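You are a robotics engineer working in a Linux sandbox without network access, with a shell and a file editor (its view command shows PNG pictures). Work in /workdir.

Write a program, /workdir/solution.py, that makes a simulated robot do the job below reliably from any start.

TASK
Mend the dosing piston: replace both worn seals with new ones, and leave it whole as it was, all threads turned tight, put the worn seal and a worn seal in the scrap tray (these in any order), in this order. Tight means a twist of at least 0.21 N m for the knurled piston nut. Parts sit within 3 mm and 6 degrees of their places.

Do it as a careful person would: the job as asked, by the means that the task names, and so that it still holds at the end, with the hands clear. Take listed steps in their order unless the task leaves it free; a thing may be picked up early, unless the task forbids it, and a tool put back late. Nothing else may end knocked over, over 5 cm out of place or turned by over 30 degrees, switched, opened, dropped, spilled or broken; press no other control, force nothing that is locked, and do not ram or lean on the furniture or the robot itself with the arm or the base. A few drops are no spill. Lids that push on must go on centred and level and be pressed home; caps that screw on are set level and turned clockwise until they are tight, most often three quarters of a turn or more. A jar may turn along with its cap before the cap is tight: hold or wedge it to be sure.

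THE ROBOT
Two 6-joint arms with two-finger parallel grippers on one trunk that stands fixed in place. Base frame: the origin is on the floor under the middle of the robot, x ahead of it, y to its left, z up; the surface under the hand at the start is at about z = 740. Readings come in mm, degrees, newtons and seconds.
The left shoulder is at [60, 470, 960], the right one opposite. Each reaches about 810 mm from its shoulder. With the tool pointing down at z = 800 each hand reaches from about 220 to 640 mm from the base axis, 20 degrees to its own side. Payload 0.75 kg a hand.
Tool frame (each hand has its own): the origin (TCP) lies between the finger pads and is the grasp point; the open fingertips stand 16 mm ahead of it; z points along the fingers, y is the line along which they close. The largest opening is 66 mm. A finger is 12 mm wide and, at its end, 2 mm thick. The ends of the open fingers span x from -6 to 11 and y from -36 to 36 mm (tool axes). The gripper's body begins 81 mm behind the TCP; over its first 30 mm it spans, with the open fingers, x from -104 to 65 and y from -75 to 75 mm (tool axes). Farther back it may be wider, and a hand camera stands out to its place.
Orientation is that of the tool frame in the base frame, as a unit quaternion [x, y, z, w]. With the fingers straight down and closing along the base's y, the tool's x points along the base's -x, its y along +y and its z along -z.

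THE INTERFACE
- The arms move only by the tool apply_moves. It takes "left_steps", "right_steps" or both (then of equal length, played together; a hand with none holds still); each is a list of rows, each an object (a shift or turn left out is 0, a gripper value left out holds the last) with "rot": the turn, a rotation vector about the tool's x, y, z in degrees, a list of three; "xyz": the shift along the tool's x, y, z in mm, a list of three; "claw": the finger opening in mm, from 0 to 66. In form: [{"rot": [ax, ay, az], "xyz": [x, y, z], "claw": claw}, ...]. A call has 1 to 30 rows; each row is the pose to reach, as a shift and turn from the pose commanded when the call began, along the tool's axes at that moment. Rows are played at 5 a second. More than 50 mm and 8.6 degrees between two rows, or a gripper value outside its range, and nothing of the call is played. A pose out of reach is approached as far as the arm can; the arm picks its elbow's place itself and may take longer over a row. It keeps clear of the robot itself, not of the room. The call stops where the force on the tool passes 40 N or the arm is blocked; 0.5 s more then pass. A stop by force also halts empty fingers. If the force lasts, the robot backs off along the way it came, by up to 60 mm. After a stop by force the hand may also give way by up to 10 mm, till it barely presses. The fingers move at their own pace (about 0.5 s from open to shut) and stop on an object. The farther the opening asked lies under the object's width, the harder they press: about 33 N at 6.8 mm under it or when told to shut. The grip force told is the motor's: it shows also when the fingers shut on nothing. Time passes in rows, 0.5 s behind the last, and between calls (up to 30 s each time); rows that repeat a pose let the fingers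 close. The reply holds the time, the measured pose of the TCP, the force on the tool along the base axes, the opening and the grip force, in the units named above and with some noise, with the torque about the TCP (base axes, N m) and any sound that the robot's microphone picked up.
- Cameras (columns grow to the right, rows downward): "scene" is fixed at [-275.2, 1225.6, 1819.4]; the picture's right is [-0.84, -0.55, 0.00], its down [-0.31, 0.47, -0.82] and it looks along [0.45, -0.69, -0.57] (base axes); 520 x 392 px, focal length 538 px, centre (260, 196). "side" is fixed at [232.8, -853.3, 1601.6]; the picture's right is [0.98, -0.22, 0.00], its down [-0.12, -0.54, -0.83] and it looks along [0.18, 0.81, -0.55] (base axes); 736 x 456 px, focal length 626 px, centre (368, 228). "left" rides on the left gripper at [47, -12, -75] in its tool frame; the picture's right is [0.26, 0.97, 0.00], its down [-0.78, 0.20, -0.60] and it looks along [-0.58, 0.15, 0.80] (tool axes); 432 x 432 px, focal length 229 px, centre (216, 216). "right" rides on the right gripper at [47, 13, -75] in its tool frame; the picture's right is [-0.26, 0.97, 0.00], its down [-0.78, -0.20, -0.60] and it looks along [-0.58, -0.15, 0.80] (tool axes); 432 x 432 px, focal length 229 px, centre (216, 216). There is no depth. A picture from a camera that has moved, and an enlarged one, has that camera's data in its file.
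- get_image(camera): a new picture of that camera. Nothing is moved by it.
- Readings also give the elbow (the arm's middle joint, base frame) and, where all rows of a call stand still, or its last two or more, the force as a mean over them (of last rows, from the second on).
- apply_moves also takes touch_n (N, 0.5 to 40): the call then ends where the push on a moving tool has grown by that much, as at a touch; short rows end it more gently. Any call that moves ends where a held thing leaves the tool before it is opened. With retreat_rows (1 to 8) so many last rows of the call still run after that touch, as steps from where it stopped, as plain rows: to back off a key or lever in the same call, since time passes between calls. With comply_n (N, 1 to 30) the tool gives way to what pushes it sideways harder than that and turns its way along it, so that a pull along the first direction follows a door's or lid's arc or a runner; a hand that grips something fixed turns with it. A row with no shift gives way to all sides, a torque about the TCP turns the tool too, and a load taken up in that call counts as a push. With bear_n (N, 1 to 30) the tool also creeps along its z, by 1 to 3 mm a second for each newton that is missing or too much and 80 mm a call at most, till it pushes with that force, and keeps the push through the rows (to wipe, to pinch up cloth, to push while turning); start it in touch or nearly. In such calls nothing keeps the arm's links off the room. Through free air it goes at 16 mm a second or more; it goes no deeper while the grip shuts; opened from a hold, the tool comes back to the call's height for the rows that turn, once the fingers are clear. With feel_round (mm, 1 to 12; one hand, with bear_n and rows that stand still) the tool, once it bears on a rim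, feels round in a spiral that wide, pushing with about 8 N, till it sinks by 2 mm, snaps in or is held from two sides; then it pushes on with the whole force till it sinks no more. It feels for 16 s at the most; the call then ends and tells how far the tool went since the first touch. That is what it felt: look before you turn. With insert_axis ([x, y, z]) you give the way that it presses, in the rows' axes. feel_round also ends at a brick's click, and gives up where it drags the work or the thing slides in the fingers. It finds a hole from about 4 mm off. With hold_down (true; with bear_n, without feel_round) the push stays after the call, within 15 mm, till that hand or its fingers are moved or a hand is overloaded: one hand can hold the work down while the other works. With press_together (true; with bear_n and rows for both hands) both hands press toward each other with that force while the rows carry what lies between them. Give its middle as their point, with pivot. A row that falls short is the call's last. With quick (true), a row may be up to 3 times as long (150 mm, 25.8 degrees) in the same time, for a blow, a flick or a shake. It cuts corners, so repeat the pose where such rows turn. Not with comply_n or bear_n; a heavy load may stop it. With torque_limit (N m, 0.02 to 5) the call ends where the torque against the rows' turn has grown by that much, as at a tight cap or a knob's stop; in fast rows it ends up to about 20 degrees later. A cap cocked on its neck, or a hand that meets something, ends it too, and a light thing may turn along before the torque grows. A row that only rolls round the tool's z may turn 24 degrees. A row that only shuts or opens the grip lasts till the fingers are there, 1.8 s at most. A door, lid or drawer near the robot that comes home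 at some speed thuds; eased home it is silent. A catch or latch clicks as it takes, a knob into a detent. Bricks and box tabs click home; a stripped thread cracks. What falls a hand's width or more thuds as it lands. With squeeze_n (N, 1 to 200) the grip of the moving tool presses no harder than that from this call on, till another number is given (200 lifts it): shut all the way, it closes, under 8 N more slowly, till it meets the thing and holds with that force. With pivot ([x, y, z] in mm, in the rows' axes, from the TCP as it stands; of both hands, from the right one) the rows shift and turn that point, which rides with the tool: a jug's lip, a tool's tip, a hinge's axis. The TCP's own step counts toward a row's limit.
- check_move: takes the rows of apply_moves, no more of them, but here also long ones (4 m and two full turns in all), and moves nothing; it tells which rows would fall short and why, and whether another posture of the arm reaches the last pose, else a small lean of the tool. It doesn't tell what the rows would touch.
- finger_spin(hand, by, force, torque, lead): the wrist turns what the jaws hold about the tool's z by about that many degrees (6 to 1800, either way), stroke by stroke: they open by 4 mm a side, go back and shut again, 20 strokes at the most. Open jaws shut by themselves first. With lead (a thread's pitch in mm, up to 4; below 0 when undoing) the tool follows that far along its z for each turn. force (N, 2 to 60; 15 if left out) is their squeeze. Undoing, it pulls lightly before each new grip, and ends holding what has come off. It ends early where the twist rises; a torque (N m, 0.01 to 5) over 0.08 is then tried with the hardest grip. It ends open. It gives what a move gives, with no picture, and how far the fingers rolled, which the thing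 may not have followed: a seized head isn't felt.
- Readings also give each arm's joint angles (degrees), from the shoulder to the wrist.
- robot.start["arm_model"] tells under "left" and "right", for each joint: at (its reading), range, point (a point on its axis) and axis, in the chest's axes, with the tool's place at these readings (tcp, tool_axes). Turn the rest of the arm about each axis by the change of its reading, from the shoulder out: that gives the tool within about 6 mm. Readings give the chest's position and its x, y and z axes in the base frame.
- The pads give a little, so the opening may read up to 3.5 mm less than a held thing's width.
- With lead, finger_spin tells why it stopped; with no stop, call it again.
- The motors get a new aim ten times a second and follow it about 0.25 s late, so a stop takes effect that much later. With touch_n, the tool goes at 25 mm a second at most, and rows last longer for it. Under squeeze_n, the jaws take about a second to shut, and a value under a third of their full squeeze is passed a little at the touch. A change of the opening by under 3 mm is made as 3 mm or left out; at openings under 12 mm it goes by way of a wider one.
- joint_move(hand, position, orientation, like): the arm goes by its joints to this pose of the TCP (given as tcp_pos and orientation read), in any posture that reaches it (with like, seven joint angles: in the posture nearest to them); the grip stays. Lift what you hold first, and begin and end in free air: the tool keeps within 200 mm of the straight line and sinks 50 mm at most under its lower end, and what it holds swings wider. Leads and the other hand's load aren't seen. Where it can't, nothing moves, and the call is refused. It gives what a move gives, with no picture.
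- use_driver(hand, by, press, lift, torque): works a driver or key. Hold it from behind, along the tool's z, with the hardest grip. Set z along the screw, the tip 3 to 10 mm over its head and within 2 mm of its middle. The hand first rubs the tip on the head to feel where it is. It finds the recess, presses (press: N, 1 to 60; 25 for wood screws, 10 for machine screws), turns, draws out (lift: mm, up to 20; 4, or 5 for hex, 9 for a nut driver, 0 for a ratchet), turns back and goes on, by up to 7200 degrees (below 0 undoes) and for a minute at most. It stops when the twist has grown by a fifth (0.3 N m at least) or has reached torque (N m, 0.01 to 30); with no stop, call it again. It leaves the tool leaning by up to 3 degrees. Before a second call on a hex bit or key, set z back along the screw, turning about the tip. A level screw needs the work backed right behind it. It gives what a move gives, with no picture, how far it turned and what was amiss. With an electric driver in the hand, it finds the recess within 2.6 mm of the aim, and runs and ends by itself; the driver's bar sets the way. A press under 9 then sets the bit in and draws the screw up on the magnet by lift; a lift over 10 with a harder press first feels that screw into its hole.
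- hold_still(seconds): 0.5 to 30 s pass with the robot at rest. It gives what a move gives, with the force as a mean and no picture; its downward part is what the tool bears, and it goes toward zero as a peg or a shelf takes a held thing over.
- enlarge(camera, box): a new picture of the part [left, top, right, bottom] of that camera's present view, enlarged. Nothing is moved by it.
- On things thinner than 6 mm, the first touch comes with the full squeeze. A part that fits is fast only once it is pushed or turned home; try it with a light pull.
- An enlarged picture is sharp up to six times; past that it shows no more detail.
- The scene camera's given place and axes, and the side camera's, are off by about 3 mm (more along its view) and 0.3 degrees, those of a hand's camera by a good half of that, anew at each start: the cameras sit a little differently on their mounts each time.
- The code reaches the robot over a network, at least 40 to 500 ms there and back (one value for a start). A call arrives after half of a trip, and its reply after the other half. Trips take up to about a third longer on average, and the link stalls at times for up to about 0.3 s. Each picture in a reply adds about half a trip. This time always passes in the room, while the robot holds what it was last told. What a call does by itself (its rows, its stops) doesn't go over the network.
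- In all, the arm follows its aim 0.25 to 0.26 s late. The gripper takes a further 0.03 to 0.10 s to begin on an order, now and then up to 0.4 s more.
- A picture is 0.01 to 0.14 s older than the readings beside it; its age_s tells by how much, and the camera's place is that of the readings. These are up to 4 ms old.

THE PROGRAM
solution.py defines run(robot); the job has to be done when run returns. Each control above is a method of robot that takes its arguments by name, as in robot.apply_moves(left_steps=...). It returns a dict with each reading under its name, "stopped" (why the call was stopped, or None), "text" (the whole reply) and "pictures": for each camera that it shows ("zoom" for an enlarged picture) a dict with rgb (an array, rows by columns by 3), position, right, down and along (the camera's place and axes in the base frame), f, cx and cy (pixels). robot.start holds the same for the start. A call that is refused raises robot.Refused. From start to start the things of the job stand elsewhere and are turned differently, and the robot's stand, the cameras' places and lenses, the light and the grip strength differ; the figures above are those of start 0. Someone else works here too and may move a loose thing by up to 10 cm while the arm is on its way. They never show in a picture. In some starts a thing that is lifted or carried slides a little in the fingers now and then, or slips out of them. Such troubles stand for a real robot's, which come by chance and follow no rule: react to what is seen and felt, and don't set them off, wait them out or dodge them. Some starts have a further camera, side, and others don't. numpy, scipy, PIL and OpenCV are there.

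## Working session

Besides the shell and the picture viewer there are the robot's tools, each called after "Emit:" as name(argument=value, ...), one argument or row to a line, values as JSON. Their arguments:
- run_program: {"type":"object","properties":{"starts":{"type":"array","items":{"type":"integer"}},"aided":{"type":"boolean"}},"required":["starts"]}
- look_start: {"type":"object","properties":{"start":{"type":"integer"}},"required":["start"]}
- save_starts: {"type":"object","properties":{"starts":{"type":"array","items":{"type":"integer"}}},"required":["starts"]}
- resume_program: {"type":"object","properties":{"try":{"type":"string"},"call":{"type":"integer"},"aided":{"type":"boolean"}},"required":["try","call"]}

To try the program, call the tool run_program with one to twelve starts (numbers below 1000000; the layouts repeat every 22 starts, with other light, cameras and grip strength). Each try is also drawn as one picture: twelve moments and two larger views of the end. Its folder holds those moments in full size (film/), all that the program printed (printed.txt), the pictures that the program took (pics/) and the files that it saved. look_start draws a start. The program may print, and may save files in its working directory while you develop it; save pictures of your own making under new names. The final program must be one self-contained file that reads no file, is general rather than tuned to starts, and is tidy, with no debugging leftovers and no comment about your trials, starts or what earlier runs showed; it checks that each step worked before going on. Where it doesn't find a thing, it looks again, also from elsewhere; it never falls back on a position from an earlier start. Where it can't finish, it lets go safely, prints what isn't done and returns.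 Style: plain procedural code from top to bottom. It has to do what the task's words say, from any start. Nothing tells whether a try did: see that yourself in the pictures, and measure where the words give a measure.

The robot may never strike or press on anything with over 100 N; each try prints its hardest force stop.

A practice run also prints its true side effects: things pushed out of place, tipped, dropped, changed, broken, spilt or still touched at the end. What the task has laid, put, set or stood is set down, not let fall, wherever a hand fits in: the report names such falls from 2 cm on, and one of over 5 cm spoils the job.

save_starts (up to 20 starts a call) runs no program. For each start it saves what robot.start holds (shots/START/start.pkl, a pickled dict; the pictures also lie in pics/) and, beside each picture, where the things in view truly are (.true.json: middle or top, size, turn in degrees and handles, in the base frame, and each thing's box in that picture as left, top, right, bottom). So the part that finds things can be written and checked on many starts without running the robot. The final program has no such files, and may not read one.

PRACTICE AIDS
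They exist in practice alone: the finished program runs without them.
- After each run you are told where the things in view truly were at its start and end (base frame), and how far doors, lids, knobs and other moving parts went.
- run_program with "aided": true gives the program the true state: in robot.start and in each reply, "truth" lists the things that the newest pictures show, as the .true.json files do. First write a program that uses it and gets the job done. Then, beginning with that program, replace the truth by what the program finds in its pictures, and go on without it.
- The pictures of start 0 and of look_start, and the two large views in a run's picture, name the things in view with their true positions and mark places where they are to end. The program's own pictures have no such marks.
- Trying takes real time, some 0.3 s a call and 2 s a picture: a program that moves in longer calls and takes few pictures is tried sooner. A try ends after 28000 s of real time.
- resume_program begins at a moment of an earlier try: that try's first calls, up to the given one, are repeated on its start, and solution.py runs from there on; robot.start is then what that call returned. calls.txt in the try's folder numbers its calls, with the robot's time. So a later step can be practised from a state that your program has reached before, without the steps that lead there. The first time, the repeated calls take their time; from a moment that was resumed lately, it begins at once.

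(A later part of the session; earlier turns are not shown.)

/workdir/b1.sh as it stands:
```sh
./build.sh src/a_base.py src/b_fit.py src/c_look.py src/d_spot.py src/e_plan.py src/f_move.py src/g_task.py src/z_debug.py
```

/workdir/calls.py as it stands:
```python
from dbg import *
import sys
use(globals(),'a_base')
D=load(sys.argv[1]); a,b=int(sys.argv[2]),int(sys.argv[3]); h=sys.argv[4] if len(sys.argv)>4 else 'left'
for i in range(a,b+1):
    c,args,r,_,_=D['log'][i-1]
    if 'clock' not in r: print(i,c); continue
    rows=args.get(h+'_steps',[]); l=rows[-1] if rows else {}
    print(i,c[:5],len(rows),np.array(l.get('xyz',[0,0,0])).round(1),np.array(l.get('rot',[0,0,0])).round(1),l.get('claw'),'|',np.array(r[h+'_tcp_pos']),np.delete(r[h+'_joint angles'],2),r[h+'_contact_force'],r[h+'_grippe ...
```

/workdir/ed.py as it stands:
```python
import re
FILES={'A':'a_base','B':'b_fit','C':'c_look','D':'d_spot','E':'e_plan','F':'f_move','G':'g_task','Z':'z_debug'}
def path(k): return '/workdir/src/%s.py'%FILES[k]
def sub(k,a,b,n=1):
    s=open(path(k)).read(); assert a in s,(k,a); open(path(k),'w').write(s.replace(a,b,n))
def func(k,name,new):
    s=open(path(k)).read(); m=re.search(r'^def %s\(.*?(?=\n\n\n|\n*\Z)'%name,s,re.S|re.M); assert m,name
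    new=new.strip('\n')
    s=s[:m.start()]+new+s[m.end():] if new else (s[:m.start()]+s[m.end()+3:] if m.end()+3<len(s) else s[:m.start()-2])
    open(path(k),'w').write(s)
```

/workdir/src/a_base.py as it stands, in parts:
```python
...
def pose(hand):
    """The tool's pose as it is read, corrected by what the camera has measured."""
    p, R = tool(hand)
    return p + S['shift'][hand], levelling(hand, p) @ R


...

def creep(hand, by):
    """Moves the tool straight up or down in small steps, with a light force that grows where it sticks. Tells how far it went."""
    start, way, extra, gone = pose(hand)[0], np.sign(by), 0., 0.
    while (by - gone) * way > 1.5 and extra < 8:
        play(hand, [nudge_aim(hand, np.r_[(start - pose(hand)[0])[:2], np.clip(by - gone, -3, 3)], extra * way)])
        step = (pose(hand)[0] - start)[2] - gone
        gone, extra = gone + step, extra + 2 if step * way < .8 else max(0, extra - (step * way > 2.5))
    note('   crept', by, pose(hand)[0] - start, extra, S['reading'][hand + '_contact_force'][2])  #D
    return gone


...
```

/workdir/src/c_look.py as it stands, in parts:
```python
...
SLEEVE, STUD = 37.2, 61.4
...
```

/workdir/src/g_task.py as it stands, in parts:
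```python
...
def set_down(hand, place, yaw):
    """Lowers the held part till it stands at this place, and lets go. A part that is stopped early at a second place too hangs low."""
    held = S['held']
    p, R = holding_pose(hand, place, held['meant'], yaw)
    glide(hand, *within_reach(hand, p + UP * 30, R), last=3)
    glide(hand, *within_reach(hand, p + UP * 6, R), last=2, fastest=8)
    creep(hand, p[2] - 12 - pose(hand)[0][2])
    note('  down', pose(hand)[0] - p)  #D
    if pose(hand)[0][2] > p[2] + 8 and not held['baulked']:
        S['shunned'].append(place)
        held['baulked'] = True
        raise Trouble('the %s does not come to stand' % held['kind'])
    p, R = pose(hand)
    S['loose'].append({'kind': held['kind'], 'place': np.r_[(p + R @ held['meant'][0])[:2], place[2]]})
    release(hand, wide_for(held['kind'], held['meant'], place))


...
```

Emit:
run_program(
  starts=[5,21,4,6,9,10],
  aided=true,
)

```text
start 5: the program crashed; ended at 426 s after 239 calls; force stops 0; side effects: dp seal1 is still touched; picture: runs/029_start5/film.png
truly, at the start (base frame, mm): new seal middle [447.0, 30.0, 745.0], turned 54.0 degrees; guide ring middle [392.0, 163.0, 834.0], turned -90.0 degrees; new seal middle [473.0, 163.0, 745.0], turned 102.0 degrees; follower plate middle [392.0, 163.0, 858.0], turned -90.0 degrees; knurled piston nut middle [392.0, 163.0, 872.0], turned -90.0 degrees; worn seal middle [392.0, 163.0, 820.0], turned -90.0 degrees; worn seal middle [392.0, 163.0, 847.0], turned -90.0 degrees; scrap top [419.0, 297.0, 744.0], turned -83.0 degrees; white spares box left side middle [372.0, -115.0, 741.0], turned to -0.0 degrees (shut 90.0, open 0.0); white spares box left front ear middle [280.0, -115.0, 741.0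], turned to -0.0 degrees (shut 90.0, open 0.0); white spares box left back ear middle [464.0, -115.0, 741.0], turned to 0.0 degrees (shut 90.0, open 0.0); white spares box middle [372.0, -222.0, 741.0], turned -90.0 degrees; white spares box front wall middle [280.0, -222.0, 741.0], turned to -0.0 degrees (shut 90.0, open 0.0); white spares box wall top middle [251.0, -222.0, 741.0], turned to -0.0 degrees (shut 90.0, open 0.0); white spares box back wall middle [465.0, -222.0, 741.0], turned to -0.0 degrees (shut 90.0, open 0.0); white spares box left lid wing middle [555.0, -126.0, 741.0], turned to 0.0 degrees (shut 90.0, open 0.0)
truly, at the end (base frame, mm): new seal middle [447.0, 30.0, 745.0], turned 54.0 degrees; guide ring middle [272.0, 302.0, 748.0], turned -83.0 degrees; new seal middle [392.0, 162.0, 850.0], turned 36.0 degrees; follower plate middle [269.0, 199.0, 745.0], turned -98.0 degrees; knurled piston nut middle [354.0, 40.0, 748.0], turned -39.0 degrees; worn seal middle [273.0, 4.0, 745.0], turned -112.0 degrees; worn seal middle [274.0, 105.0, 745.0], turned -107.0 degrees; scrap top [419.0, 297.0, 744.0], turned -83.0 degrees; scrap tray middle [419.0, 297.0, 754.0], turned -83.0 degrees; piston leaflet middle [647.0, 160.0, 873.0], turned -89.0 degrees; white spares box left side middle [372.0, -115.0, 741.0], turned to -0.0 degrees (shut 90.0, open 0.0); coil plug middle [327.0, 443.0, 754.0], turned -90.0 degrees; white spares box left back ear middle [464.0, -115.0, 741.0], turned to 0.0 degrees (shut 90.0, open 0.0); bronze silencer middle [404.0, 468.0, 770.0], turned -90.0 degrees; white spares box left front ear middle [280.0, -115.0, 741.0], turned to -0.0 degrees (shut 90.0, open 0.0); pressure gauge middle [460.0, 468.0, 778.0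], turned -90.0 degrees
truly, parts that move: white spares box left side turns from 90 (shut) to 0 (open) degrees: -0 at the start, -0 to -0 on the way, -0 at the end; white spares box left front ear turns from 90 (shut) to 0 (open) degrees: -0 at the start, -0 to -0 on the way, -0 at the end; white spares box left back ear turns from 90 (shut) to 0 (open) degrees: 0 at the start, 0 to 0 on the way, 0 at the end; white spares box front wall turns from 90 (shut) to 0 (open) degrees: -0 at the start, -0 to -0 on the way, -0 at the end; white spares box wall top turns from 90 (shut) to 0 (open) degrees: -0 at the start, -0 to -0 on the way, -0 at the end; white spares box back wall turns from 90 (shut) to 0 (open) degrees: -0 at the start, -0 to -0 on the way, -0 at the end; white spares box left lid wing turns from 90 (shut) to 0 (open) degrees: 0 at the start, 0 to 0 on the way, 0 at the end; white spares box right front ear turns from 90 (shut) to 0 (open) degrees: -0 at the start, -0 to -0 on the way, -0 at the end
Traceback (most recent call last):
  File "solution.py", line 1495, in run
    build_piston()
    ~~~~~~~~~~~~^^
  File "solution.py", line 1413, in build_piston
    put_on(hand)
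    ~~~~~~^^^^^^
  File "solution.py", line 1372, in put_on
    if not has_entered(hand, height - depth):
           ~~~~~~~~~~~^^^^^^^^^^^^^^^^^^^^^^
  File "solution.py", line 1353, in has_entered
    measure_held(hand, spindle_masked(look(hand, S['piston'] + UP * (base + 8), 42), base + PARTS['new seal'][2]))
                       ~~~~~~~~~~~~~~^^^^^^^^^^^^^^^^^^^^^^^^^^^^^^^^^^^^^^^^^^^^^^^^^^^^^^^^^^^^^^^^^^^^^^^^^^^^
  File "solution.py", line 1330, in spindle_masked
    spindle = [(12, SLEEVE)] * (base < SLEEVE) + [(4.9, base), (4.9, STUD)]
              ~~~~~~~~~~~~~~~^~~~~~~~~~~~~~~~~
TypeError: can't multiply sequence by non-int of type 'numpy.bool'

start 21: the program crashed; ended at 431 s after 244 calls; force stops 0; side effects: dp seal0 is still touched; picture: runs/029_start21/film.png
truly, at the start (base frame, mm): new seal middle [465.0, 128.0, 745.0], turned 179.0 degrees; guide ring middle [392.0, 163.0, 834.0], turned -90.0 degrees; new seal middle [454.0, 54.0, 745.0], turned 116.0 degrees; follower plate middle [392.0, 163.0, 858.0], turned -90.0 degrees; knurled piston nut middle [392.0, 163.0, 872.0], turned -90.0 degrees; worn seal middle [392.0, 163.0, 820.0], turned -90.0 degrees; worn seal middle [392.0, 163.0, 847.0], turned -90.0 degrees; scrap top [391.0, 302.0, 744.0], turned -91.0 degrees; white spares box left front ear middle [280.0, -115.0, 741.0], turned to -0.0 degrees (shut 90.0, open 0.0); white spares box left side middle [372.0, -115.0, 741.0], turned to -0.0 degrees (shut 90.0, open 0.0); white spares box left back ear middle [464.0, -116.0, 741.0], turned to 0.0 degrees (shut 90.0, open 0.0); white spares box front wall middle [280.0, -222.0, 741.0], turned to -0.0 degrees (shut 90.0, open 0.0); white spares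 box wall top middle [251.0, -222.0, 741.0], turned to -0.0 degrees (shut 90.0, open 0.0); white spares box inner wall middle [223.0, -222.0, 741.0], turned to -0.0 degrees (shut 90.0, open 0.0); white spares box middle [372.0, -222.0, 741.0], turned -90.0 degrees; white spares box back wall middle [465.0, -222.0, 741.0], turned to -0.0 degrees (shut 90.0, open 0.0)
truly, at the end (base frame, mm): new seal middle [392.0, 163.0, 849.0], turned -78.0 degrees; guide ring middle [287.0, -21.0, 748.0], turned -113.0 degrees; new seal middle [454.0, 54.0, 745.0], turned 116.0 degrees; follower plate middle [356.0, 43.0, 745.0], turned -102.0 degrees; knurled piston nut middle [291.0, 90.0, 748.0], turned -38.0 degrees; worn seal middle [259.0, 302.0, 745.0], turned -27.0 degrees; worn seal middle [268.0, 180.0, 745.0], turned -91.0 degrees; scrap top [391.0, 302.0, 744.0], turned -91.0 degrees; scrap tray middle [391.0, 302.0, 754.0], turned -91.0 degrees; piston leaflet middle [646.0, 165.0, 873.0], turned -89.0 degrees; white spares box left side middle [372.0, -115.0, 741.0], turned to -0.0 degrees (shut 90.0, open 0.0); white spares box left back ear middle [464.0, -116.0, 741.0], turned to 0.0 degrees (shut 90.0, open 0.0); coil plug middle [327.0, 443.0, 754.0], turned -90.0 degrees; bronze silencer middle [404.0, 467.0, 770.0], turned -90.0 degrees; white spares box left front ear middle [280.0, -115.0, 741.0], turned to -0.0 degrees (shut 90.0, open 0.0); pressure gauge middle [460.0, 467.0, 778.0], turned -90.0 degrees
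truly, parts that move: white spares box left front ear turns from 90 (shut) to 0 (open) degrees: -0 at the start, -0 to -0 on the way, -0 at the end; white spares box left side turns from 90 (shut) to 0 (open) degrees: -0 at the start, -0 to -0 on the way, -0 at the end; white spares box left back ear turns from 90 (shut) to 0 (open) degrees: 0 at the start, 0 to 0 on the way, 0 at the end; white spares box front wall turns from 90 (shut) to 0 (open) degrees: -0 at the start, -0 to -0 on the way, -0 at the end; white spares box wall top turns from 90 (shut) to 0 (open) degrees: -0 at the start, -0 to -0 on the way, -0 at the end; white spares box inner wall turns from 90 (shut) to 0 (open) degrees: -0 at the start, -0 to -0 on the way, -0 at the end; white spares box back wall turns from 90 (shut) to 0 (open) degrees: -0 at the start, -0 to -0 on the way, -0 at the end; white spares box right front ear turns from 90 (shut) to 0 (open) degrees: -0 at the start, -0 to -0 on the way, -0 at the end
Trouble: the new seal is not where it was. Taking stock again.
Traceback (most recent call last):
  File "solution.py", line 1495, in run
    build_piston()
    ~~~~~~~~~~~~^^
  File "solution.py", line 1413, in build_piston
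    put_on(hand)
    ~~~~~~^^^^^^
  File "solution.py", line 1372, in put_on
    if not has_entered(hand, height - depth):
           ~~~~~~~~~~~^^^^^^^^^^^^^^^^^^^^^^
  File "solution.py", line 1353, in has_entered
    measure_held(hand, spindle_masked(look(hand, S['piston'] + UP * (base + 8), 42), base + PARTS['new seal'][2]))
                       ~~~~~~~~~~~~~~^^^^^^^^^^^^^^^^^^^^^^^^^^^^^^^^^^^^^^^^^^^^^^^^^^^^^^^^^^^^^^^^^^^^^^^^^^^^
  File "solution.py", line 1330, in spindle_masked
    spindle = [(12, SLEEVE)] * (base < SLEEVE) + [(4.9, base), (4.9, STUD)]
              ~~~~~~~~~~~~~~~^~~~~~~~~~~~~~~~~
TypeError: can't multiply sequence by non-int of type 'numpy.bool'

start 4: the program crashed; ended at 363 s after 258 calls; force stops 0; side effects: dp seal1 is still touched; picture: runs/029_start4/film.png
truly, at the start (base frame, mm): new seal middle [324.0, 54.0, 745.0], turned 142.0 degrees; guide ring middle [442.0, 113.0, 834.0], turned -90.0 degrees; new seal middle [502.0, -10.0, 745.0], turned 66.0 degrees; follower plate middle [442.0, 113.0, 858.0], turned -90.0 degrees; knurled piston nut middle [442.0, 113.0, 872.0], turned -90.0 degrees; worn seal middle [442.0, 113.0, 820.0], turned -90.0 degrees; worn seal middle [442.0, 113.0, 847.0], turned -90.0 degrees; scrap top [426.0, 218.0, 744.0], turned -92.0 degrees; white spares box left front ear middle [330.0, -165.0, 741.0], turned to -0.0 degrees (shut 90.0, open 0.0); white spares box left side middle [422.0, -165.0, 741.0], turned to -0.0 degrees (shut 90.0, open 0.0); white spares box left back ear middle [514.0, -165.0, 741.0], turned to 0.0 degrees (shut 90.0, open 0.0); white spares box front wall middle [330.0, -272.0, 741.0], turned to -0.0 degrees (shut 90.0, open 0.0);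 white spares box wall top middle [301.0, -272.0, 741.0], turned to -0.0 degrees (shut 90.0, open 0.0); white spares box inner wall middle [273.0, -272.0, 741.0], turned to -0.0 degrees (shut 90.0, open 0.0); white spares box middle [422.0, -272.0, 741.0], turned -90.0 degrees; white spares box back wall middle [515.0, -272.0, 741.0], turned to -0.0 degrees (shut 90.0, open 0.0)
truly, at the end (base frame, mm): new seal middle [324.0, 54.0, 745.0], turned 142.0 degrees; guide ring middle [390.0, -2.0, 748.0], turned -82.0 degrees; new seal middle [442.0, 112.0, 849.0], turned 87.0 degrees; follower plate middle [277.0, 204.0, 745.0], turned -97.0 degrees; knurled piston nut middle [294.0, 132.0, 748.0], turned -26.0 degrees; worn seal middle [554.0, 279.0, 745.0], turned 13.0 degrees; worn seal middle [306.0, -23.0, 745.0], turned -110.0 degrees; scrap top [426.0, 218.0, 744.0], turned -92.0 degrees; scrap tray middle [426.0, 218.0, 754.0], turned -92.0 degrees; piston leaflet middle [721.0, 95.0, 873.0], turned -90.0 degrees; white spares box left side middle [422.0, -165.0, 741.0], turned to -0.0 degrees (shut 90.0, open 0.0); white spares box left back ear middle [514.0, -165.0, 741.0], turned to 0.0 degrees (shut 90.0, open 0.0); coil plug middle [377.0, 393.0, 754.0], turned -90.0 degrees; bronze silencer middle [454.0, 418.0, 770.0], turned -90.0 degrees; white spares box left front ear middle [330.0, -165.0, 741.0], turned to -0.0 degrees (shut 90.0, open 0.0); pressure gauge middle [510.0, 418.0, 778.0], turned -90.0 degrees
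truly, parts that move: white spares box left front ear turns from 90 (shut) to 0 (open) degrees: -0 at the start, -0 to -0 on the way, -0 at the end; white spares box left side turns from 90 (shut) to 0 (open) degrees: -0 at the start, -0 to -0 on the way, -0 at the end; white spares box left back ear turns from 90 (shut) to 0 (open) degrees: 0 at the start, 0 to 0 on the way, 0 at the end; white spares box front wall turns from 90 (shut) to 0 (open) degrees: -0 at the start, -0 to -0 on the way, -0 at the end; white spares box wall top turns from 90 (shut) to 0 (open) degrees: -0 at the start, -0 to -0 on the way, -0 at the end; white spares box inner wall turns from 90 (shut) to 0 (open) degrees: -0 at the start, -0 to -0 on the way, -0 at the end; white spares box back wall turns from 90 (shut) to 0 (open) degrees: -0 at the start, -0 to -0 on the way, -0 at the end; white spares box right front ear turns from 90 (shut) to 0 (open) degrees: -0 at the start, -0 to -0 on the way, -0 at the end
Traceback (most recent call last):
  File "solution.py", line 1495, in run
    build_piston()
    ~~~~~~~~~~~~^^
  File "solution.py", line 1413, in build_piston
    put_on(hand)
    ~~~~~~^^^^^^
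  File "solution.py", line 1372, in put_on
    if not has_entered(hand, height - depth):
           ~~~~~~~~~~~^^^^^^^^^^^^^^^^^^^^^^
  File "solution.py", line 1353, in has_entered
    measure_held(hand, spindle_masked(look(hand, S['piston'] + UP * (base + 8), 42), base + PARTS['new seal'][2]))
                       ~~~~~~~~~~~~~~^^^^^^^^^^^^^^^^^^^^^^^^^^^^^^^^^^^^^^^^^^^^^^^^^^^^^^^^^^^^^^^^^^^^^^^^^^^^
  File "solution.py", line 1330, in spindle_masked
    spindle = [(12, SLEEVE)] * (base < SLEEVE) + [(4.9, base), (4.9, STUD)]
              ~~~~~~~~~~~~~~~^~~~~~~~~~~~~~~~~
TypeError: can't multiply sequence by non-int of type 'numpy.bool'

start 6: the program crashed; ended at 399 s after 274 calls; force stops 0; side effects: dp seal0 is still touched; picture: runs/029_start6/film.png
truly, at the start (base frame, mm): new seal middle [421.0, -54.0, 745.0], turned 124.0 degrees; guide ring middle [442.0, 113.0, 834.0], turned -90.0 degrees; new seal middle [338.0, -4.0, 745.0], turned 103.0 degrees; follower plate middle [442.0, 113.0, 858.0], turned -90.0 degrees; knurled piston nut middle [442.0, 113.0, 872.0], turned -90.0 degrees; worn seal middle [442.0, 113.0, 820.0], turned -90.0 degrees; worn seal middle [442.0, 113.0, 847.0], turned -90.0 degrees; scrap top [364.0, 200.0, 744.0], turned -56.0 degrees; white spares box left front ear middle [330.0, -165.0, 741.0], turned to -0.0 degrees (shut 90.0, open 0.0); white spares box left side middle [422.0, -165.0, 741.0], turned to -0.0 degrees (shut 90.0, open 0.0); scrap tray middle [364.0, 200.0, 754.0], turned -56.0 degrees; white spares box inner wall middle [273.0, -272.0, 741.0], turned to -0.0 degrees (shut 90.0, open 0.0); white spares box wall top middle [301.0, -272.0, 741.0], turned to -0.0 degrees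 (shut 90.0, open 0.0); white spares box front wall middle [330.0, -272.0, 741.0], turned to -0.0 degrees (shut 90.0, open 0.0); white spares box left back ear middle [514.0, -166.0, 741.0], turned to 0.0 degrees (shut 90.0, open 0.0); white spares box middle [422.0, -272.0, 741.0], turned -90.0 degrees
truly, at the end (base frame, mm): new seal middle [441.0, 113.0, 846.0], turned 168.0 degrees; guide ring middle [281.0, 280.0, 748.0], turned -87.0 degrees; new seal middle [338.0, -4.0, 745.0], turned 103.0 degrees; follower plate middle [489.0, 276.0, 745.0], turned -100.0 degrees; knurled piston nut middle [280.0, 71.0, 748.0], turned -38.0 degrees; worn seal middle [244.0, 156.0, 745.0], turned 145.0 degrees; worn seal middle [268.0, -49.0, 745.0], turned -55.0 degrees; scrap top [364.0, 200.0, 744.0], turned -56.0 degrees; scrap tray middle [364.0, 200.0, 754.0], turned -56.0 degrees; piston leaflet middle [664.0, 105.0, 873.0], turned -87.0 degrees; white spares box left side middle [422.0, -165.0, 741.0], turned to -0.0 degrees (shut 90.0, open 0.0); coil plug middle [377.0, 393.0, 754.0], turned -90.0 degrees; white spares box left back ear middle [514.0, -166.0, 741.0], turned to 0.0 degrees (shut 90.0, open 0.0); bronze silencer middle [454.0, 417.0, 770.0], turned -90.0 degrees; white spares box left front ear middle [330.0, -165.0, 741.0], turned to -0.0 degrees (shut 90.0, open 0.0); pressure gauge middle [510.0, 417.0, 778.0], turned -90.0 degrees
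truly, parts that move: white spares box left front ear turns from 90 (shut) to 0 (open) degrees: -0 at the start, -0 to -0 on the way, -0 at the end; white spares box left side turns from 90 (shut) to 0 (open) degrees: -0 at the start, -0 to -0 on the way, -0 at the end; white spares box inner wall turns from 90 (shut) to 0 (open) degrees: -0 at the start, -0 to -0 on the way, -0 at the end; white spares box wall top turns from 90 (shut) to 0 (open) degrees: -0 at the start, -0 to -0 on the way, -0 at the end; white spares box front wall turns from 90 (shut) to 0 (open) degrees: -0 at the start, -0 to -0 on the way, -0 at the end; white spares box left back ear turns from 90 (shut) to 0 (open) degrees: 0 at the start, 0 to 0 on the way, 0 at the end; white spares box right front ear turns from 90 (shut) to 0 (open) degrees: -0 at the start, -0 to -0 on the way, -0 at the end; white spares box right side turns from 90 (shut) to 0 (open) degrees: -0 at the start, -0 to -0 on the way, -0 at the end
Traceback (most recent call last):
  File "solution.py", line 1495, in run
    build_piston()
    ~~~~~~~~~~~~^^
  File "solution.py", line 1413, in build_piston
    put_on(hand)
    ~~~~~~^^^^^^
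  File "solution.py", line 1372, in put_on
    if not has_entered(hand, height - depth):
           ~~~~~~~~~~~^^^^^^^^^^^^^^^^^^^^^^
  File "solution.py", line 1353, in has_entered
    measure_held(hand, spindle_masked(look(hand, S['piston'] + UP * (base + 8), 42), base + PARTS['new seal'][2]))
                       ~~~~~~~~~~~~~~^^^^^^^^^^^^^^^^^^^^^^^^^^^^^^^^^^^^^^^^^^^^^^^^^^^^^^^^^^^^^^^^^^^^^^^^^^^^
  File "solution.py", line 1330, in spindle_masked
    spindle = [(12, SLEEVE)] * (base < SLEEVE) + [(4.9, base), (4.9, STUD)]
              ~~~~~~~~~~~~~~~^~~~~~~~~~~~~~~~~
TypeError: can't multiply sequence by non-int of type 'numpy.bool'

start 9: the program crashed; ended at 357 s after 233 calls; force stops 0; side effects: dp seal1 is still touched; picture: runs/029_start9/film.png
truly, at the start (base frame, mm): new seal middle [274.0, -51.0, 745.0], turned -144.0 degrees; guide ring middle [392.0, -162.0, 834.0], turned -135.0 degrees; new seal middle [432.0, -264.0, 745.0], turned -130.0 degrees; follower plate middle [392.0, -162.0, 858.0], turned -135.0 degrees; knurled piston nut middle [392.0, -162.0, 872.0], turned -135.0 degrees; worn seal middle [392.0, -162.0, 820.0], turned -135.0 degrees; worn seal middle [392.0, -162.0, 847.0], turned -135.0 degrees; scrap top [424.0, -46.0, 744.0], turned -125.0 degrees; scrap tray middle [424.0, -46.0, 754.0], turned -125.0 degrees; knurled coil nut middle [498.0, 128.0, 748.0], turned 45.0 degrees; coil plug middle [544.0, 82.0, 754.0], turned -135.0 degrees; white spares box left side middle [182.0, -345.0, 741.0], turned to -0.0 degrees (shut 90.0, open 0.0); knurled coil nut middle [541.0, 170.0, 748.0], turned 45.0 degrees; bronze silencer middle [616.0, 45.0, 770.0], turned -135.0 degrees; white spares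 box left back ear middle [246.0, -410.0, 741.0], turned to 0.0 degrees (shut 90.0, open 0.0); coil plug middle [587.0, 124.0, 754.0], turned -135.0 degrees
truly, at the end (base frame, mm): new seal middle [274.0, -51.0, 745.0], turned -144.0 degrees; guide ring middle [281.0, -311.0, 748.0], turned -144.0 degrees; new seal middle [392.0, -163.0, 848.0], turned -155.0 degrees; follower plate middle [356.0, -298.0, 745.0], turned -152.0 degrees; knurled piston nut middle [276.0, -203.0, 748.0], turned -59.0 degrees; worn seal middle [313.0, 18.0, 745.0], turned -65.0 degrees; worn seal middle [523.0, -162.0, 745.0], turned -154.0 degrees; scrap top [424.0, -46.0, 744.0], turned -125.0 degrees; scrap tray middle [424.0, -46.0, 754.0], turned -125.0 degrees; piston leaflet middle [574.0, -345.0, 873.0], turned -140.0 degrees; white spares box left side middle [182.0, -345.0, 741.0], turned to -0.0 degrees (shut 90.0, open 0.0); coil plug middle [544.0, 82.0, 754.0], turned -135.0 degrees; white spares box left back ear middle [246.0, -410.0, 741.0], turned to 0.0 degrees (shut 90.0, open 0.0); bronze silencer middle [616.0, 45.0, 770.0], turned -135.0 degrees; pressure gauge middle [656.0, 5.0, 778.0], turned -135.0 degrees; knurled coil nut middle [498.0, 128.0, 748.0], turned 45.0 degrees
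truly, parts that move: white spares box left side turns from 90 (shut) to 0 (open) degrees: -0 at the start, -0 to -0 on the way, -0 at the end; white spares box left back ear turns from 90 (shut) to 0 (open) degrees: 0 at the start, 0 to 0 on the way, 0 at the end; white spares box left lid wing turns from 90 (shut) to 0 (open) degrees: 0 at the start, 0 to 0 on the way, 0 at the end; white spares box back wall turns from 90 (shut) to 0 (open) degrees: -0 at the start, -0 to -0 on the way, -0 at the end; white spares box lid turns from 90 (shut) to 0 (open) degrees: -0 at the start, -0 to -0 on the way, -0 at the end; white spares box lid flap turns from 90 (shut) to 0 (open) degrees: 0 at the start, 0 to 0 on the way, 0 at the end
Traceback (most recent call last):
  File "solution.py", line 1495, in run
    build_piston()
    ~~~~~~~~~~~~^^
  File "solution.py", line 1413, in build_piston
    put_on(hand)
    ~~~~~~^^^^^^
  File "solution.py", line 1372, in put_on
    if not has_entered(hand, height - depth):
           ~~~~~~~~~~~^^^^^^^^^^^^^^^^^^^^^^
  File "solution.py", line 1353, in has_entered
    measure_held(hand, spindle_masked(look(hand, S['piston'] + UP * (base + 8), 42), base + PARTS['new seal'][2]))
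                       ~~~~~~~~~~~~~~^^^^^^^^^^^^^^^^^^^^^^^^^^^^^^^^^^^^^^^^^^^^^^^^^^^^^^^^^^^^^^^^^^^^^^^^^^^^
  File "solution.py", line 1330, in spindle_masked
    spindle = [(12, SLEEVE)] * (base < SLEEVE) + [(4.9, base), (4.9, STUD)]
              ~~~~~~~~~~~~~~~^~~~~~~~~~~~~~~~~
TypeError: can't multiply sequence by non-int of type 'numpy.bool'

start 10: the program crashed; ended at 466 s after 325 calls; force stops 0; side effects: dp seal0 is still touched; picture: runs/029_start10/film.png
truly, at the start (base frame, mm): new seal middle [485.0, -15.0, 745.0], turned -97.0 degrees; guide ring middle [442.0, 113.0, 834.0], turned -90.0 degrees; new seal middle [404.0, 12.0, 745.0], turned -171.0 degrees; follower plate middle [442.0, 113.0, 858.0], turned -90.0 degrees; knurled piston nut middle [442.0, 113.0, 872.0], turned -90.0 degrees; worn seal middle [442.0, 113.0, 820.0], turned -90.0 degrees; worn seal middle [442.0, 113.0, 847.0], turned -90.0 degrees; scrap top [348.0, 220.0, 744.0], turned -53.0 degrees; scrap tray middle [348.0, 220.0, 754.0], turned -53.0 degrees; white spares box left front ear middle [330.0, -165.0, 741.0], turned to -0.0 degrees (shut 90.0, open 0.0); coil plug middle [377.0, 393.0, 754.0], turned -90.0 degrees; knurled coil nut middle [312.0, 393.0, 748.0], turned 90.0 degrees; bronze silencer middle [454.0, 417.0, 770.0], turned -90.0 degrees; white spares box left side middle [422.0, -165.0, 741.0], turned to -0.0 degrees (shut 90.0, open 0.0); pressure gauge middle [510.0, 417.0, 778.0], turned -90.0 degrees; coil plug middle [377.0, 453.0, 754.0], turned -90.0 degrees
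truly, at the end (base frame, mm): new seal middle [442.0, 112.0, 849.0], turned -86.0 degrees; guide ring middle [485.0, 282.0, 748.0], turned -67.0 degrees; new seal middle [404.0, 12.0, 745.0], turned -171.0 degrees; follower plate middle [321.0, 76.0, 745.0], turned -102.0 degrees; knurled piston nut middle [517.0, 215.0, 748.0], turned -94.0 degrees; worn seal middle [576.0, 252.0, 745.0], turned 171.0 degrees; worn seal middle [304.0, -3.0, 745.0], turned -97.0 degrees; scrap top [348.0, 220.0, 744.0], turned -53.0 degrees; scrap tray middle [348.0, 220.0, 754.0], turned -53.0 degrees; piston leaflet middle [718.0, 109.0, 873.0], turned -94.0 degrees; white spares box left side middle [422.0, -165.0, 741.0], turned to -0.0 degrees (shut 90.0, open 0.0); white spares box left back ear middle [514.0, -166.0, 741.0], turned to 0.0 degrees (shut 90.0, open 0.0); coil plug middle [377.0, 393.0, 754.0], turned -90.0 degrees; bronze silencer middle [454.0, 417.0, 770.0], turned -90.0 degrees; white spares box left front ear middle [330.0, -165.0, 741.0], turned to -0.0 degrees (shut 90.0, open 0.0); pressure gauge middle [510.0, 417.0, 778.0], turned -90.0 degrees
truly, parts that move: white spares box left front ear turns from 90 (shut) to 0 (open) degrees: -0 at the start, -0 to -0 on the way, -0 at the end; white spares box left side turns from 90 (shut) to 0 (open) degrees: -0 at the start, -0 to -0 on the way, -0 at the end; white spares box right front ear turns from 90 (shut) to 0 (open) degrees: -0 at the start, -0 to -0 on the way, -0 at the end; white spares box left back ear turns from 90 (shut) to 0 (open) degrees: 0 at the start, 0 to 0 on the way, 0 at the end; white spares box front wall turns from 90 (shut) to 0 (open) degrees: -0 at the start, -0 to -0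 on the way, -0 at the end; white spares box wall top turns from 90 (shut) to 0 (open) degrees: -0 at the start, -0 to -0 on the way, -0 at the end; white spares box inner wall turns from 90 (shut) to 0 (open) degrees: -0 at the start, -0 to -0 on the way, -0 at the end; white spares box left lid wing turns from 90 (shut) to 0 (open) degrees: 0 at the start, 0 to 0 on the way, 0 at the end
Trouble: the nut slipped out of the fingers. Taking stock again.
Trouble: the nut slipped out of the fingers. Taking stock again.
Trouble: the worn seal slipped out of the fingers. Taking stock again.
Traceback (most recent call last):
  File "solution.py", line 1495, in run
    build_piston()
    ~~~~~~~~~~~~^^
  File "solution.py", line 1413, in build_piston
    put_on(hand)
    ~~~~~~^^^^^^
  File "solution.py", line 1372, in put_on
    if not has_entered(hand, height - depth):
           ~~~~~~~~~~~^^^^^^^^^^^^^^^^^^^^^^
  File "solution.py", line 1353, in has_entered
    measure_held(hand, spindle_masked(look(hand, S['piston'] + UP * (base + 8), 42), base + PARTS['new seal'][2]))
                       ~~~~~~~~~~~~~~^^^^^^^^^^^^^^^^^^^^^^^^^^^^^^^^^^^^^^^^^^^^^^^^^^^^^^^^^^^^^^^^^^^^^^^^^^^^
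  File "solution.py", line 1330, in spindle_masked
    spindle = [(12, SLEEVE)] * (base < SLEEVE) + [(4.9, base), (4.9, STUD)]
              ~~~~~~~~~~~~~~~^~~~~~~~~~~~~~~~~
TypeError: can't multiply sequence by non-int of type 'numpy.bool'
```

```bash
cd /workdir; python3 - <<'EOF'
from ed import *
sub('G',"[(12, SLEEVE)] * (base < SLEEVE)","[(12, SLEEVE)] * int(base < SLEEVE)")
EOF
grep -n "\] \* (" src/*.py | cut -c1-160; bash b1.sh; grep -B7 TROUBLE runs/029_start10/log.txt | grep -v "spotted\|leaflet\| tray" | sed 's/  */ /g'| cut -c1-120; grep -h "down" runs/029_start*/log.txt | awk '{print $NF}' | tr -d ']' | tr '\n' ' '; grep CHECKPOINT runs/029_start21/log.txt | tail -2
```

```text
src/b_fit.py:8:    return np.stack([picture['cx'] - .5 + picture['f'] * (d @ picture['right']) / depth,
src/b_fit.py:9:                     picture['cy'] - .5 + picture['f'] * (d @ picture['down']) / depth], -1)
src/b_fit.py:93:    peaks[:, 1:-1] = slope[:, 1:-1] * (slope[:, 1:-1] >= slope[:, 2:]) * (slope[:, 1:-1] > slope[:, :-2])
src/b_fit.py:115:        changes = changes[np.argsort(-(field[..., 0] * (nx ** 2 - ny ** 2) + field[..., 1] * 2 * nx * ny).mean(1))[:keep]]
src/c_look.py:67:        pairs = [(0, 2), (0, 4), (3, 7)] + [(2, 6)] * ((side == 1) == (hand == 'left'))
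src/c_look.py:117:        found += [shift] * (quality > .6)
src/d_spot.py:78:            score[some] = (edges[..., 0] * (ty ** 2 - tx ** 2) - edges[..., 1] * 2 * tx * ty).mean(1)
 87 130.8 crept 10 [-0.3 -0.1 0.1] 8.0 -8.0
 91 135.8 nut [-0.22 0.02 8.51] 0.81 [ 0.04 0.83 28.68] [-0.54 -0.51]
 92 136.8 settled 1 [ 0.64 -0.41 0.95]
 93 138.2 shut nut 28.3 32.8 [ 0.84 -0.11 0.95]
 94 141.4 undone -149.3 -0.04 28.1
 100 146.0 crept 10 [ 0.7 -0.8 9.5] 2.0 -0.4
 101 147.0 STOPPED stopped in row 2 (left hand): the held thing left the tool; the commanded pose is now the measured on
 101 147.0 TROUBLE the nut slipped out of the fingers
--
 111 171.2 CHECKPOINT strip 5
 113 176.6 measure [0.09 0.1 0.06] [-0.1 -0.07] 0.68 [-2.47 -1.06 0.65]
 117 184.3 nut [-0.1 -0.28 7.99] 0.81 [-0.93 2.13 24.27] [-0.31 0.51]
 119 186.2 settled 2 [ 0.24 0.28 -0.84]
 120 187.6 shut nut 28.9 33.0 [-0.16 -0.02 -0.74]
 121 189.9 STOPPED stopped in row 6 (left hand): the held thing left the tool; the commanded pose is now the measured on
 121 189.9 TROUBLE the nut slipped out of the fingers
--
 196 289.0 measure [-0.29 -0.1 0.04] [-0.13 -0.19] 0.72 [-2.63 -0.89 0.66]
 198 291.9 settled 1 [ 0.21 0.62 -0.12]
 199 293.3 shut worn seal 48.4 32.6 [ 0.01 0.02 -0.42]
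 201 296.2 PARK worn seal left [306. 1. 739.] cost 26 lean 0 yaw 0 room 22
 203 301.0 spot [np.float64(0.0), np.float64(0.08), np.float64(0.02)]
 205 302.2 HEARD ['heard: thud']
 205 303.9 STOPPED stopped in row 6 (left hand): the held thing left the tool; the commanded pose is now the measured on
 205 303.9 TROUBLE the worn seal slipped out of the fingers
-0.02 -0.32 1.95 -0.55  1.04 1.64 -0.66 1.44 0.44 1.47 0.57 0.07 1.17 1.27 -2.06 1.11 -0.69 -0.29 -3.79 1.11 0.39 0.89 0.19 -1.51 -0.41 1.45 -0.13 -0.13 0.57 -0.23 -1.13  200  344.5 CHECKPOINT build 0
 217  383.1 CHECKPOINT build 0
```

```bash
cd /workdir; awk '$1>=101 && $1<=160' runs/029_start10/log.txt | grep -v "leaflet\| tray\|measure" | sed 's/  */ /g'| cut -c1-120; python3 calls.py 029_start10 99 102 left | cut -c1-200;  python3 calls.py 029_start10 119 122 left | cut -c1-200
```

```text
 101 147.0 TROUBLE the nut slipped out of the fingers
 104 153.1 stack [0.35 0.37 0.27 0.44 0.53 0.46 0.48 0.5 0.55 0.69 0.64]
 111 171.2 spotted new seal [406.24 12.38 739.57] 0.98
 111 171.2 spotted new seal [488.24 -13.62 739.57] 0.96
 111 171.2 CHECKPOINT strip 5
 117 184.3 nut [-0.1 -0.28 7.99] 0.81 [-0.93 2.13 24.27] [-0.31 0.51]
 119 186.2 settled 2 [ 0.24 0.28 -0.84]
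 120 187.6 shut nut 28.9 33.0 [-0.16 -0.02 -0.74]
 121 189.9 TROUBLE the nut slipped out of the fingers
 127 195.2 stack [0.34 0.35 0.33 0.45 0.53 0.46 0.43 0.51 0.56 0.68 0.62]
 134 212.9 spotted new seal [406.15 14.52 739.3 ] 0.98
 134 212.9 spotted new seal [488.15 -13.48 739.3 ] 0.96
 134 212.9 CHECKPOINT strip 5
 140 226.2 nut [-0.36 -0.13 7.98] 0.83 [-0.96 0.47 27.39] [-0.04 -0.02]
 140 226.2 settled 0 [0.37 0.38 0.3 ]
 141 228.0 shut nut 28.5 32.9 [-0.13 0.18 -0.7 ]
 142 231.3 undone -149.4 -0.04 28.5
 150 237.4 crept 10 [ 0.4 -1.2 11. ] 5 -1.8
 151 238.4 PARK nut left [516. 217. 739.] cost 18 lean 0 yaw 0 room 24
 153 243.8 spot [np.float64(0.0)]
99 apply 1 [ 0.  -0.  -1.8] [ 0.1  0.1 -0. ] None | [443.2 114.8 897.8] [ 43.3  38.   63.9  -1.3  78.8 149.6] [2.4, -1.6, -1.7] 28.1 
100 apply 1 [ 0.4 -0.5 -1.8] [0.2 0.2 0. ] None | [444.9 113.8 901.1] [ 43.3  37.6  64.   -1.4  78.3 149.6] [4.1, -4.4, -0.4] 28.6 
101 apply 2 [  2.2  -2.8 -24.3] [0.3 0.9 0. ] None | [445.5 113.  921.4] [ 43.3  37.   61.2  -1.2  81.7 149.6] [0.3, 0.7, -1.9] 0.0 stopped in row 2 (left hand): the held thing left the tool; the comm
102 joint 0 [0 0 0] [0 0 0] None | [445.1 113.1 921.8] [ 43.3  37.   61.1  -1.1  81.9 149.6] [-0.7, 2.1, -1.2] 0.0 
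119 apply 1 [ 0.5  0.5 -2. ] [-0.2  0.2  0.1] None | [443.5 114.7 889.9] [  43.7   38.9   63.9   -2.4   78.5 -149.7] [0.0, 1.3, -1.8] 42.0 
120 apply 4 [-0.1 -1.3  4.9] [ 0.7 -0.5  0. ] 0.0 | [443.1 114.4 890. ] [  43.7   38.9   63.9   -2.3   78.5 -149.7] [0.1, -1.0, 0.1] 28.9 
121 apply 13 [0 0 0] [   0.     0.  -299.7] None | [456.5 133.  889.9] [ 41.7  38.8  64.2  -3.6  78.9 -17.7] [0.6, -1.0, -0.1] 0.0 stopped in row 6 (left hand): the held thing left the tool; the comma
122 apply 1 [-1.3  0.8 -6. ] [-0.2 -0.7 -0. ] None | [456.2 133.2 889.9] [ 41.7  38.8  64.2  -3.5  79.1 -17.7] [1.2, 0.1, -1.5] 0.0 
```

```bash
cd /workdir; echo "029_start21 217" > resume.txt
```

```text
(no output)
```

Emit:
resume_program(
  try="029_start21",
  call=217,
  aided=true,
)

```text
start 21: the program ran to its end; ended at 891 s after 316 calls; force stops 0; side effects: none; picture: runs/030_start21/film.png
truly, at the start (base frame, mm): new seal middle [465.0, 128.0, 745.0], turned 179.0 degrees; guide ring middle [392.0, 163.0, 834.0], turned -90.0 degrees; new seal middle [454.0, 54.0, 745.0], turned 116.0 degrees; follower plate middle [392.0, 163.0, 858.0], turned -90.0 degrees; knurled piston nut middle [392.0, 163.0, 872.0], turned -90.0 degrees; worn seal middle [392.0, 163.0, 820.0], turned -90.0 degrees; worn seal middle [392.0, 163.0, 847.0], turned -90.0 degrees; scrap top [391.0, 302.0, 744.0], turned -91.0 degrees; white spares box left front ear middle [280.0, -115.0, 741.0], turned to -0.0 degrees (shut 90.0, open 0.0); white spares box left side middle [372.0, -115.0, 741.0], turned to -0.0 degrees (shut 90.0, open 0.0); white spares box left back ear middle [464.0, -116.0, 741.0], turned to 0.0 degrees (shut 90.0, open 0.0); white spares box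 front wall middle [280.0, -222.0, 741.0], turned to -0.0 degrees (shut 90.0, open 0.0); white spares box wall top middle [251.0, -222.0, 741.0], turned to -0.0 degrees (shut 90.0, open 0.0); white spares box inner wall middle [223.0, -222.0, 741.0], turned to -0.0 degrees (shut 90.0, open 0.0); white spares box middle [372.0, -222.0, 741.0], turned -90.0 degrees; white spares box back wall middle [465.0, -222.0, 741.0], turned to -0.0 degrees (shut 90.0, open 0.0)
truly, at the end (base frame, mm): new seal middle [392.0, 163.0, 820.0], turned -80.0 degrees; guide ring middle [392.0, 163.0, 834.0], turned -87.0 degrees; new seal middle [392.0, 163.0, 847.0], turned 117.0 degrees; follower plate middle [391.0, 163.0, 858.0], turned -93.0 degrees; knurled piston nut middle [392.0, 162.0, 871.0], turned -52.0 degrees; worn seal middle [364.0, 300.0, 749.0], turned -95.0 degrees; worn seal middle [419.0, 300.0, 749.0], turned -52.0 degrees; scrap top [392.0, 298.0, 744.0], turned -90.0 degrees; knurled coil nut middle [262.0, 443.0, 748.0], turned 90.0 degrees; knurled coil nut middle [262.0, 503.0, 748.0], turned 90.0 degrees; coil plug middle [327.0, 443.0, 754.0], turned -90.0 degrees; coil plug middle [327.0, 503.0, 754.0], turned -90.0 degrees; seal tin middle [272.0, -433.0, 750.0], turned -78.0 degrees; bronze silencer middle [404.0, 467.0, 770.0], turned -90.0 degrees; knurled coil nut middle [262.0, 563.0, 748.0], turned 90.0 degrees; bronze silencer middle [404.0, 537.0, 770.0], turned -90.0 degrees
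truly, parts that move: white spares box left front ear turns from 90 (shut) to 0 (open) degrees: -0 at the start, -0 to -0 on the way, -0 at the end; white spares box left side turns from 90 (shut) to 0 (open) degrees: -0 at the start, -0 to -0 on the way, -0 at the end; white spares box left back ear turns from 90 (shut) to 0 (open) degrees: 0 at the start, 0 to 0 on the way, 0 at the end; white spares box front wall turns from 90 (shut) to 0 (open) degrees: -0 at the start, -0 to -0 on the way, -0 at the end; white spares box wall top turns from 90 (shut) to 0 (open) degrees: -0 at the start, -0 to -0 on the way, -0 at the end; white spares box inner wall turns from 90 (shut) to 0 (open) degrees: -0 at the start, -0 to -0 on the way, -0 at the end; white spares box back wall turns from 90 (shut) to 0 (open) degrees: -0 at the start, -0 to -0 on the way, -0 at the end; white spares box right front ear turns from 90 (shut) to 0 (open) degrees: -0 at the start, -0 to -0 on the way, -0 at the end
The nut is tight with 0.37 N m.
The piston is mended and the worn seals are in the scrap tray.
```

```bash
cd /workdir; grep "crept\|entered\|seated\|TROUBLE\|STOPPED\|held\|stack\|END" runs/030_start21/log.txt | sed 's/  */ /g' | cut -c1-120
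```

```text
 231 412.1 held [ 0.85 0.23 20.13] [-2.21 0.23 2.42] [5.2 0.42] 0.68
 234 417.3 held [ 1.37 0.08 19.11] [ 0.51 -0.14 -1.03] [ 4.24 -0.17] 0.84
 244 429.3 crept -12.93 [ -0.6 0.2 -13.1] 0 0.1
 244 429.3 entered [-0.74 -0.25 -8.87]
 245 429.3 held [ 1.45 0.1 19. ] [ 0.08 0.01 -0.1 ] [ 3.83 -0.13] 0.78
 249 434.4 crept -9 [ 0.5 -0.6 -8. ] 2 1.4
 250 437.3 seated 0.54 [-0.9, 0.5, 9.8]
 256 444.3 stack [0.49 0.69 0.41 0.42 0.27 0.25 0.24 0.25 0.24 0.24 0.27]
 267 465.4 held [ 2.55 0.08 19.5 ] [-0.95 0.08 0.38] [ 0.16 -0.03] 0.69
 270 470.0 held [ 2.59 0.05 19.44] [ 0.04 -0.03 -0.06] [0.1 0.03] 0.72
 276 477.5 crept -12.92 [ 0.1 -0.4 -12.8] 0 0.4
 276 477.5 entered [ 0.27 -0.41 -8.58]
 280 481.9 crept -9 [ 0. -0.1 -10.1] 1 0.6
 281 483.5 seated -0.08 [3.1, -3.2, -2.2]
 287 490.2 stack [0.43 0.46 0.58 0.43 0.26 0.22 0.22 0.24 0.22 0.25 0.22]
 302 515.5 held [ 3.02 0.26 20.68] [-0.48 0.26 3.16] [1.16 0.23] 0.74
 305 520.1 held [ 3.52 0.14 19.66] [ 0.5 -0.12 -1.02] [ 0.29 -0.27] 0.81
 315 532.2 crept -12.25 [ 0. -0.2 -12.5] 3.0 0.8
 315 532.2 entered [-0.21 0.04 -8.95]
 316 532.2 held [ 3.58 0.12 19.53] [ 0.06 -0.01 -0.12] [-0.1 -0.2] 0.8
 316 532.2 crept -1.37 [0. 0. 0.] 0.0 0.8
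 316 532.2 seated 1.37 [-0.5, 1.9, 0.8]
 322 539.9 stack [0.52 0.56 0.45 0.67 0.43 0.36 0.33 0.33 0.34 0.33 0.31]
 335 561.8 held [ 3.84 0.09 17.51] [ 0.34 0.09 -0.01] [ 0.46 -0.06] 0.83
 338 565.8 held [ 3.93 0.05 17.44] [ 0.09 -0.05 -0.07] [0.29 0.12] 0.81
 346 575.5 crept -10.21 [ 0.1 -0.1 -10.7] 0 0.2
 346 575.5 entered [ 0.54 -0.27 -7.99]
 352 582.1 crept -9 [-0.5 -0.3 -9. ] 3 0.3
 353 584.0 seated 0.51 [3.8, -2.9, -1.2]
 359 590.3 stack [0.28 0.31 0.27 0.38 0.65 0.46 0.45 0.44 0.44 0.3 0.42]
 370 610.5 held [ 0.9 0.17 19.55] [-0.1 0.17 0.43] [ 0.24 -0.31] 0.82
 373 614.6 held [ 0.96 0.14 19.45] [ 0.06 -0.03 -0.1 ] [ 0.26 -0.2 ] 0.79
 384 627.6 crept -8.04 [ 1. -0.2 -5.6] 8.0 7.8
 384 627.6 entered [ 0.67 0.14 -4.06]
 389 634.2 crept 10 [-0.3 0.1 0.2] 8.0 -12.7
 394 643.8 stack [0.33 0.31 0.32 0.45 0.5 0.45 0.48 0.48 0.53 0.6 0.62]
 488 804.9 crept -17.78 [ 2.8 -1.2 -7.9] 8 25.0
 518 854.5 crept -17.48 [ 2.4 -1.2 -7.8] 8 21.5
 526 865.0 stack [0.42 0.42 0.35 0.49 0.53 0.6 0.59 0.54 0.49 0.41 0.38]
 533 890.6 END real 486 s, cpu 35 s
```

```bash
cd /workdir; python3 - <<'EOF'
from ed import *
sub('A',"def creep(hand, by):","def creep(hand, by, firmest=8):")
sub('A',"> 1.5 and extra < 8:","> 1.5 and extra < firmest:")
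sub('G',"creep(hand, p[2] - 12 - pose(hand)[0][2])","creep(hand, p[2] - 12 - pose(hand)[0][2], 6)")
EOF
bash b1.sh; cp -r src bak/src_031
```

```text
(no output)
```

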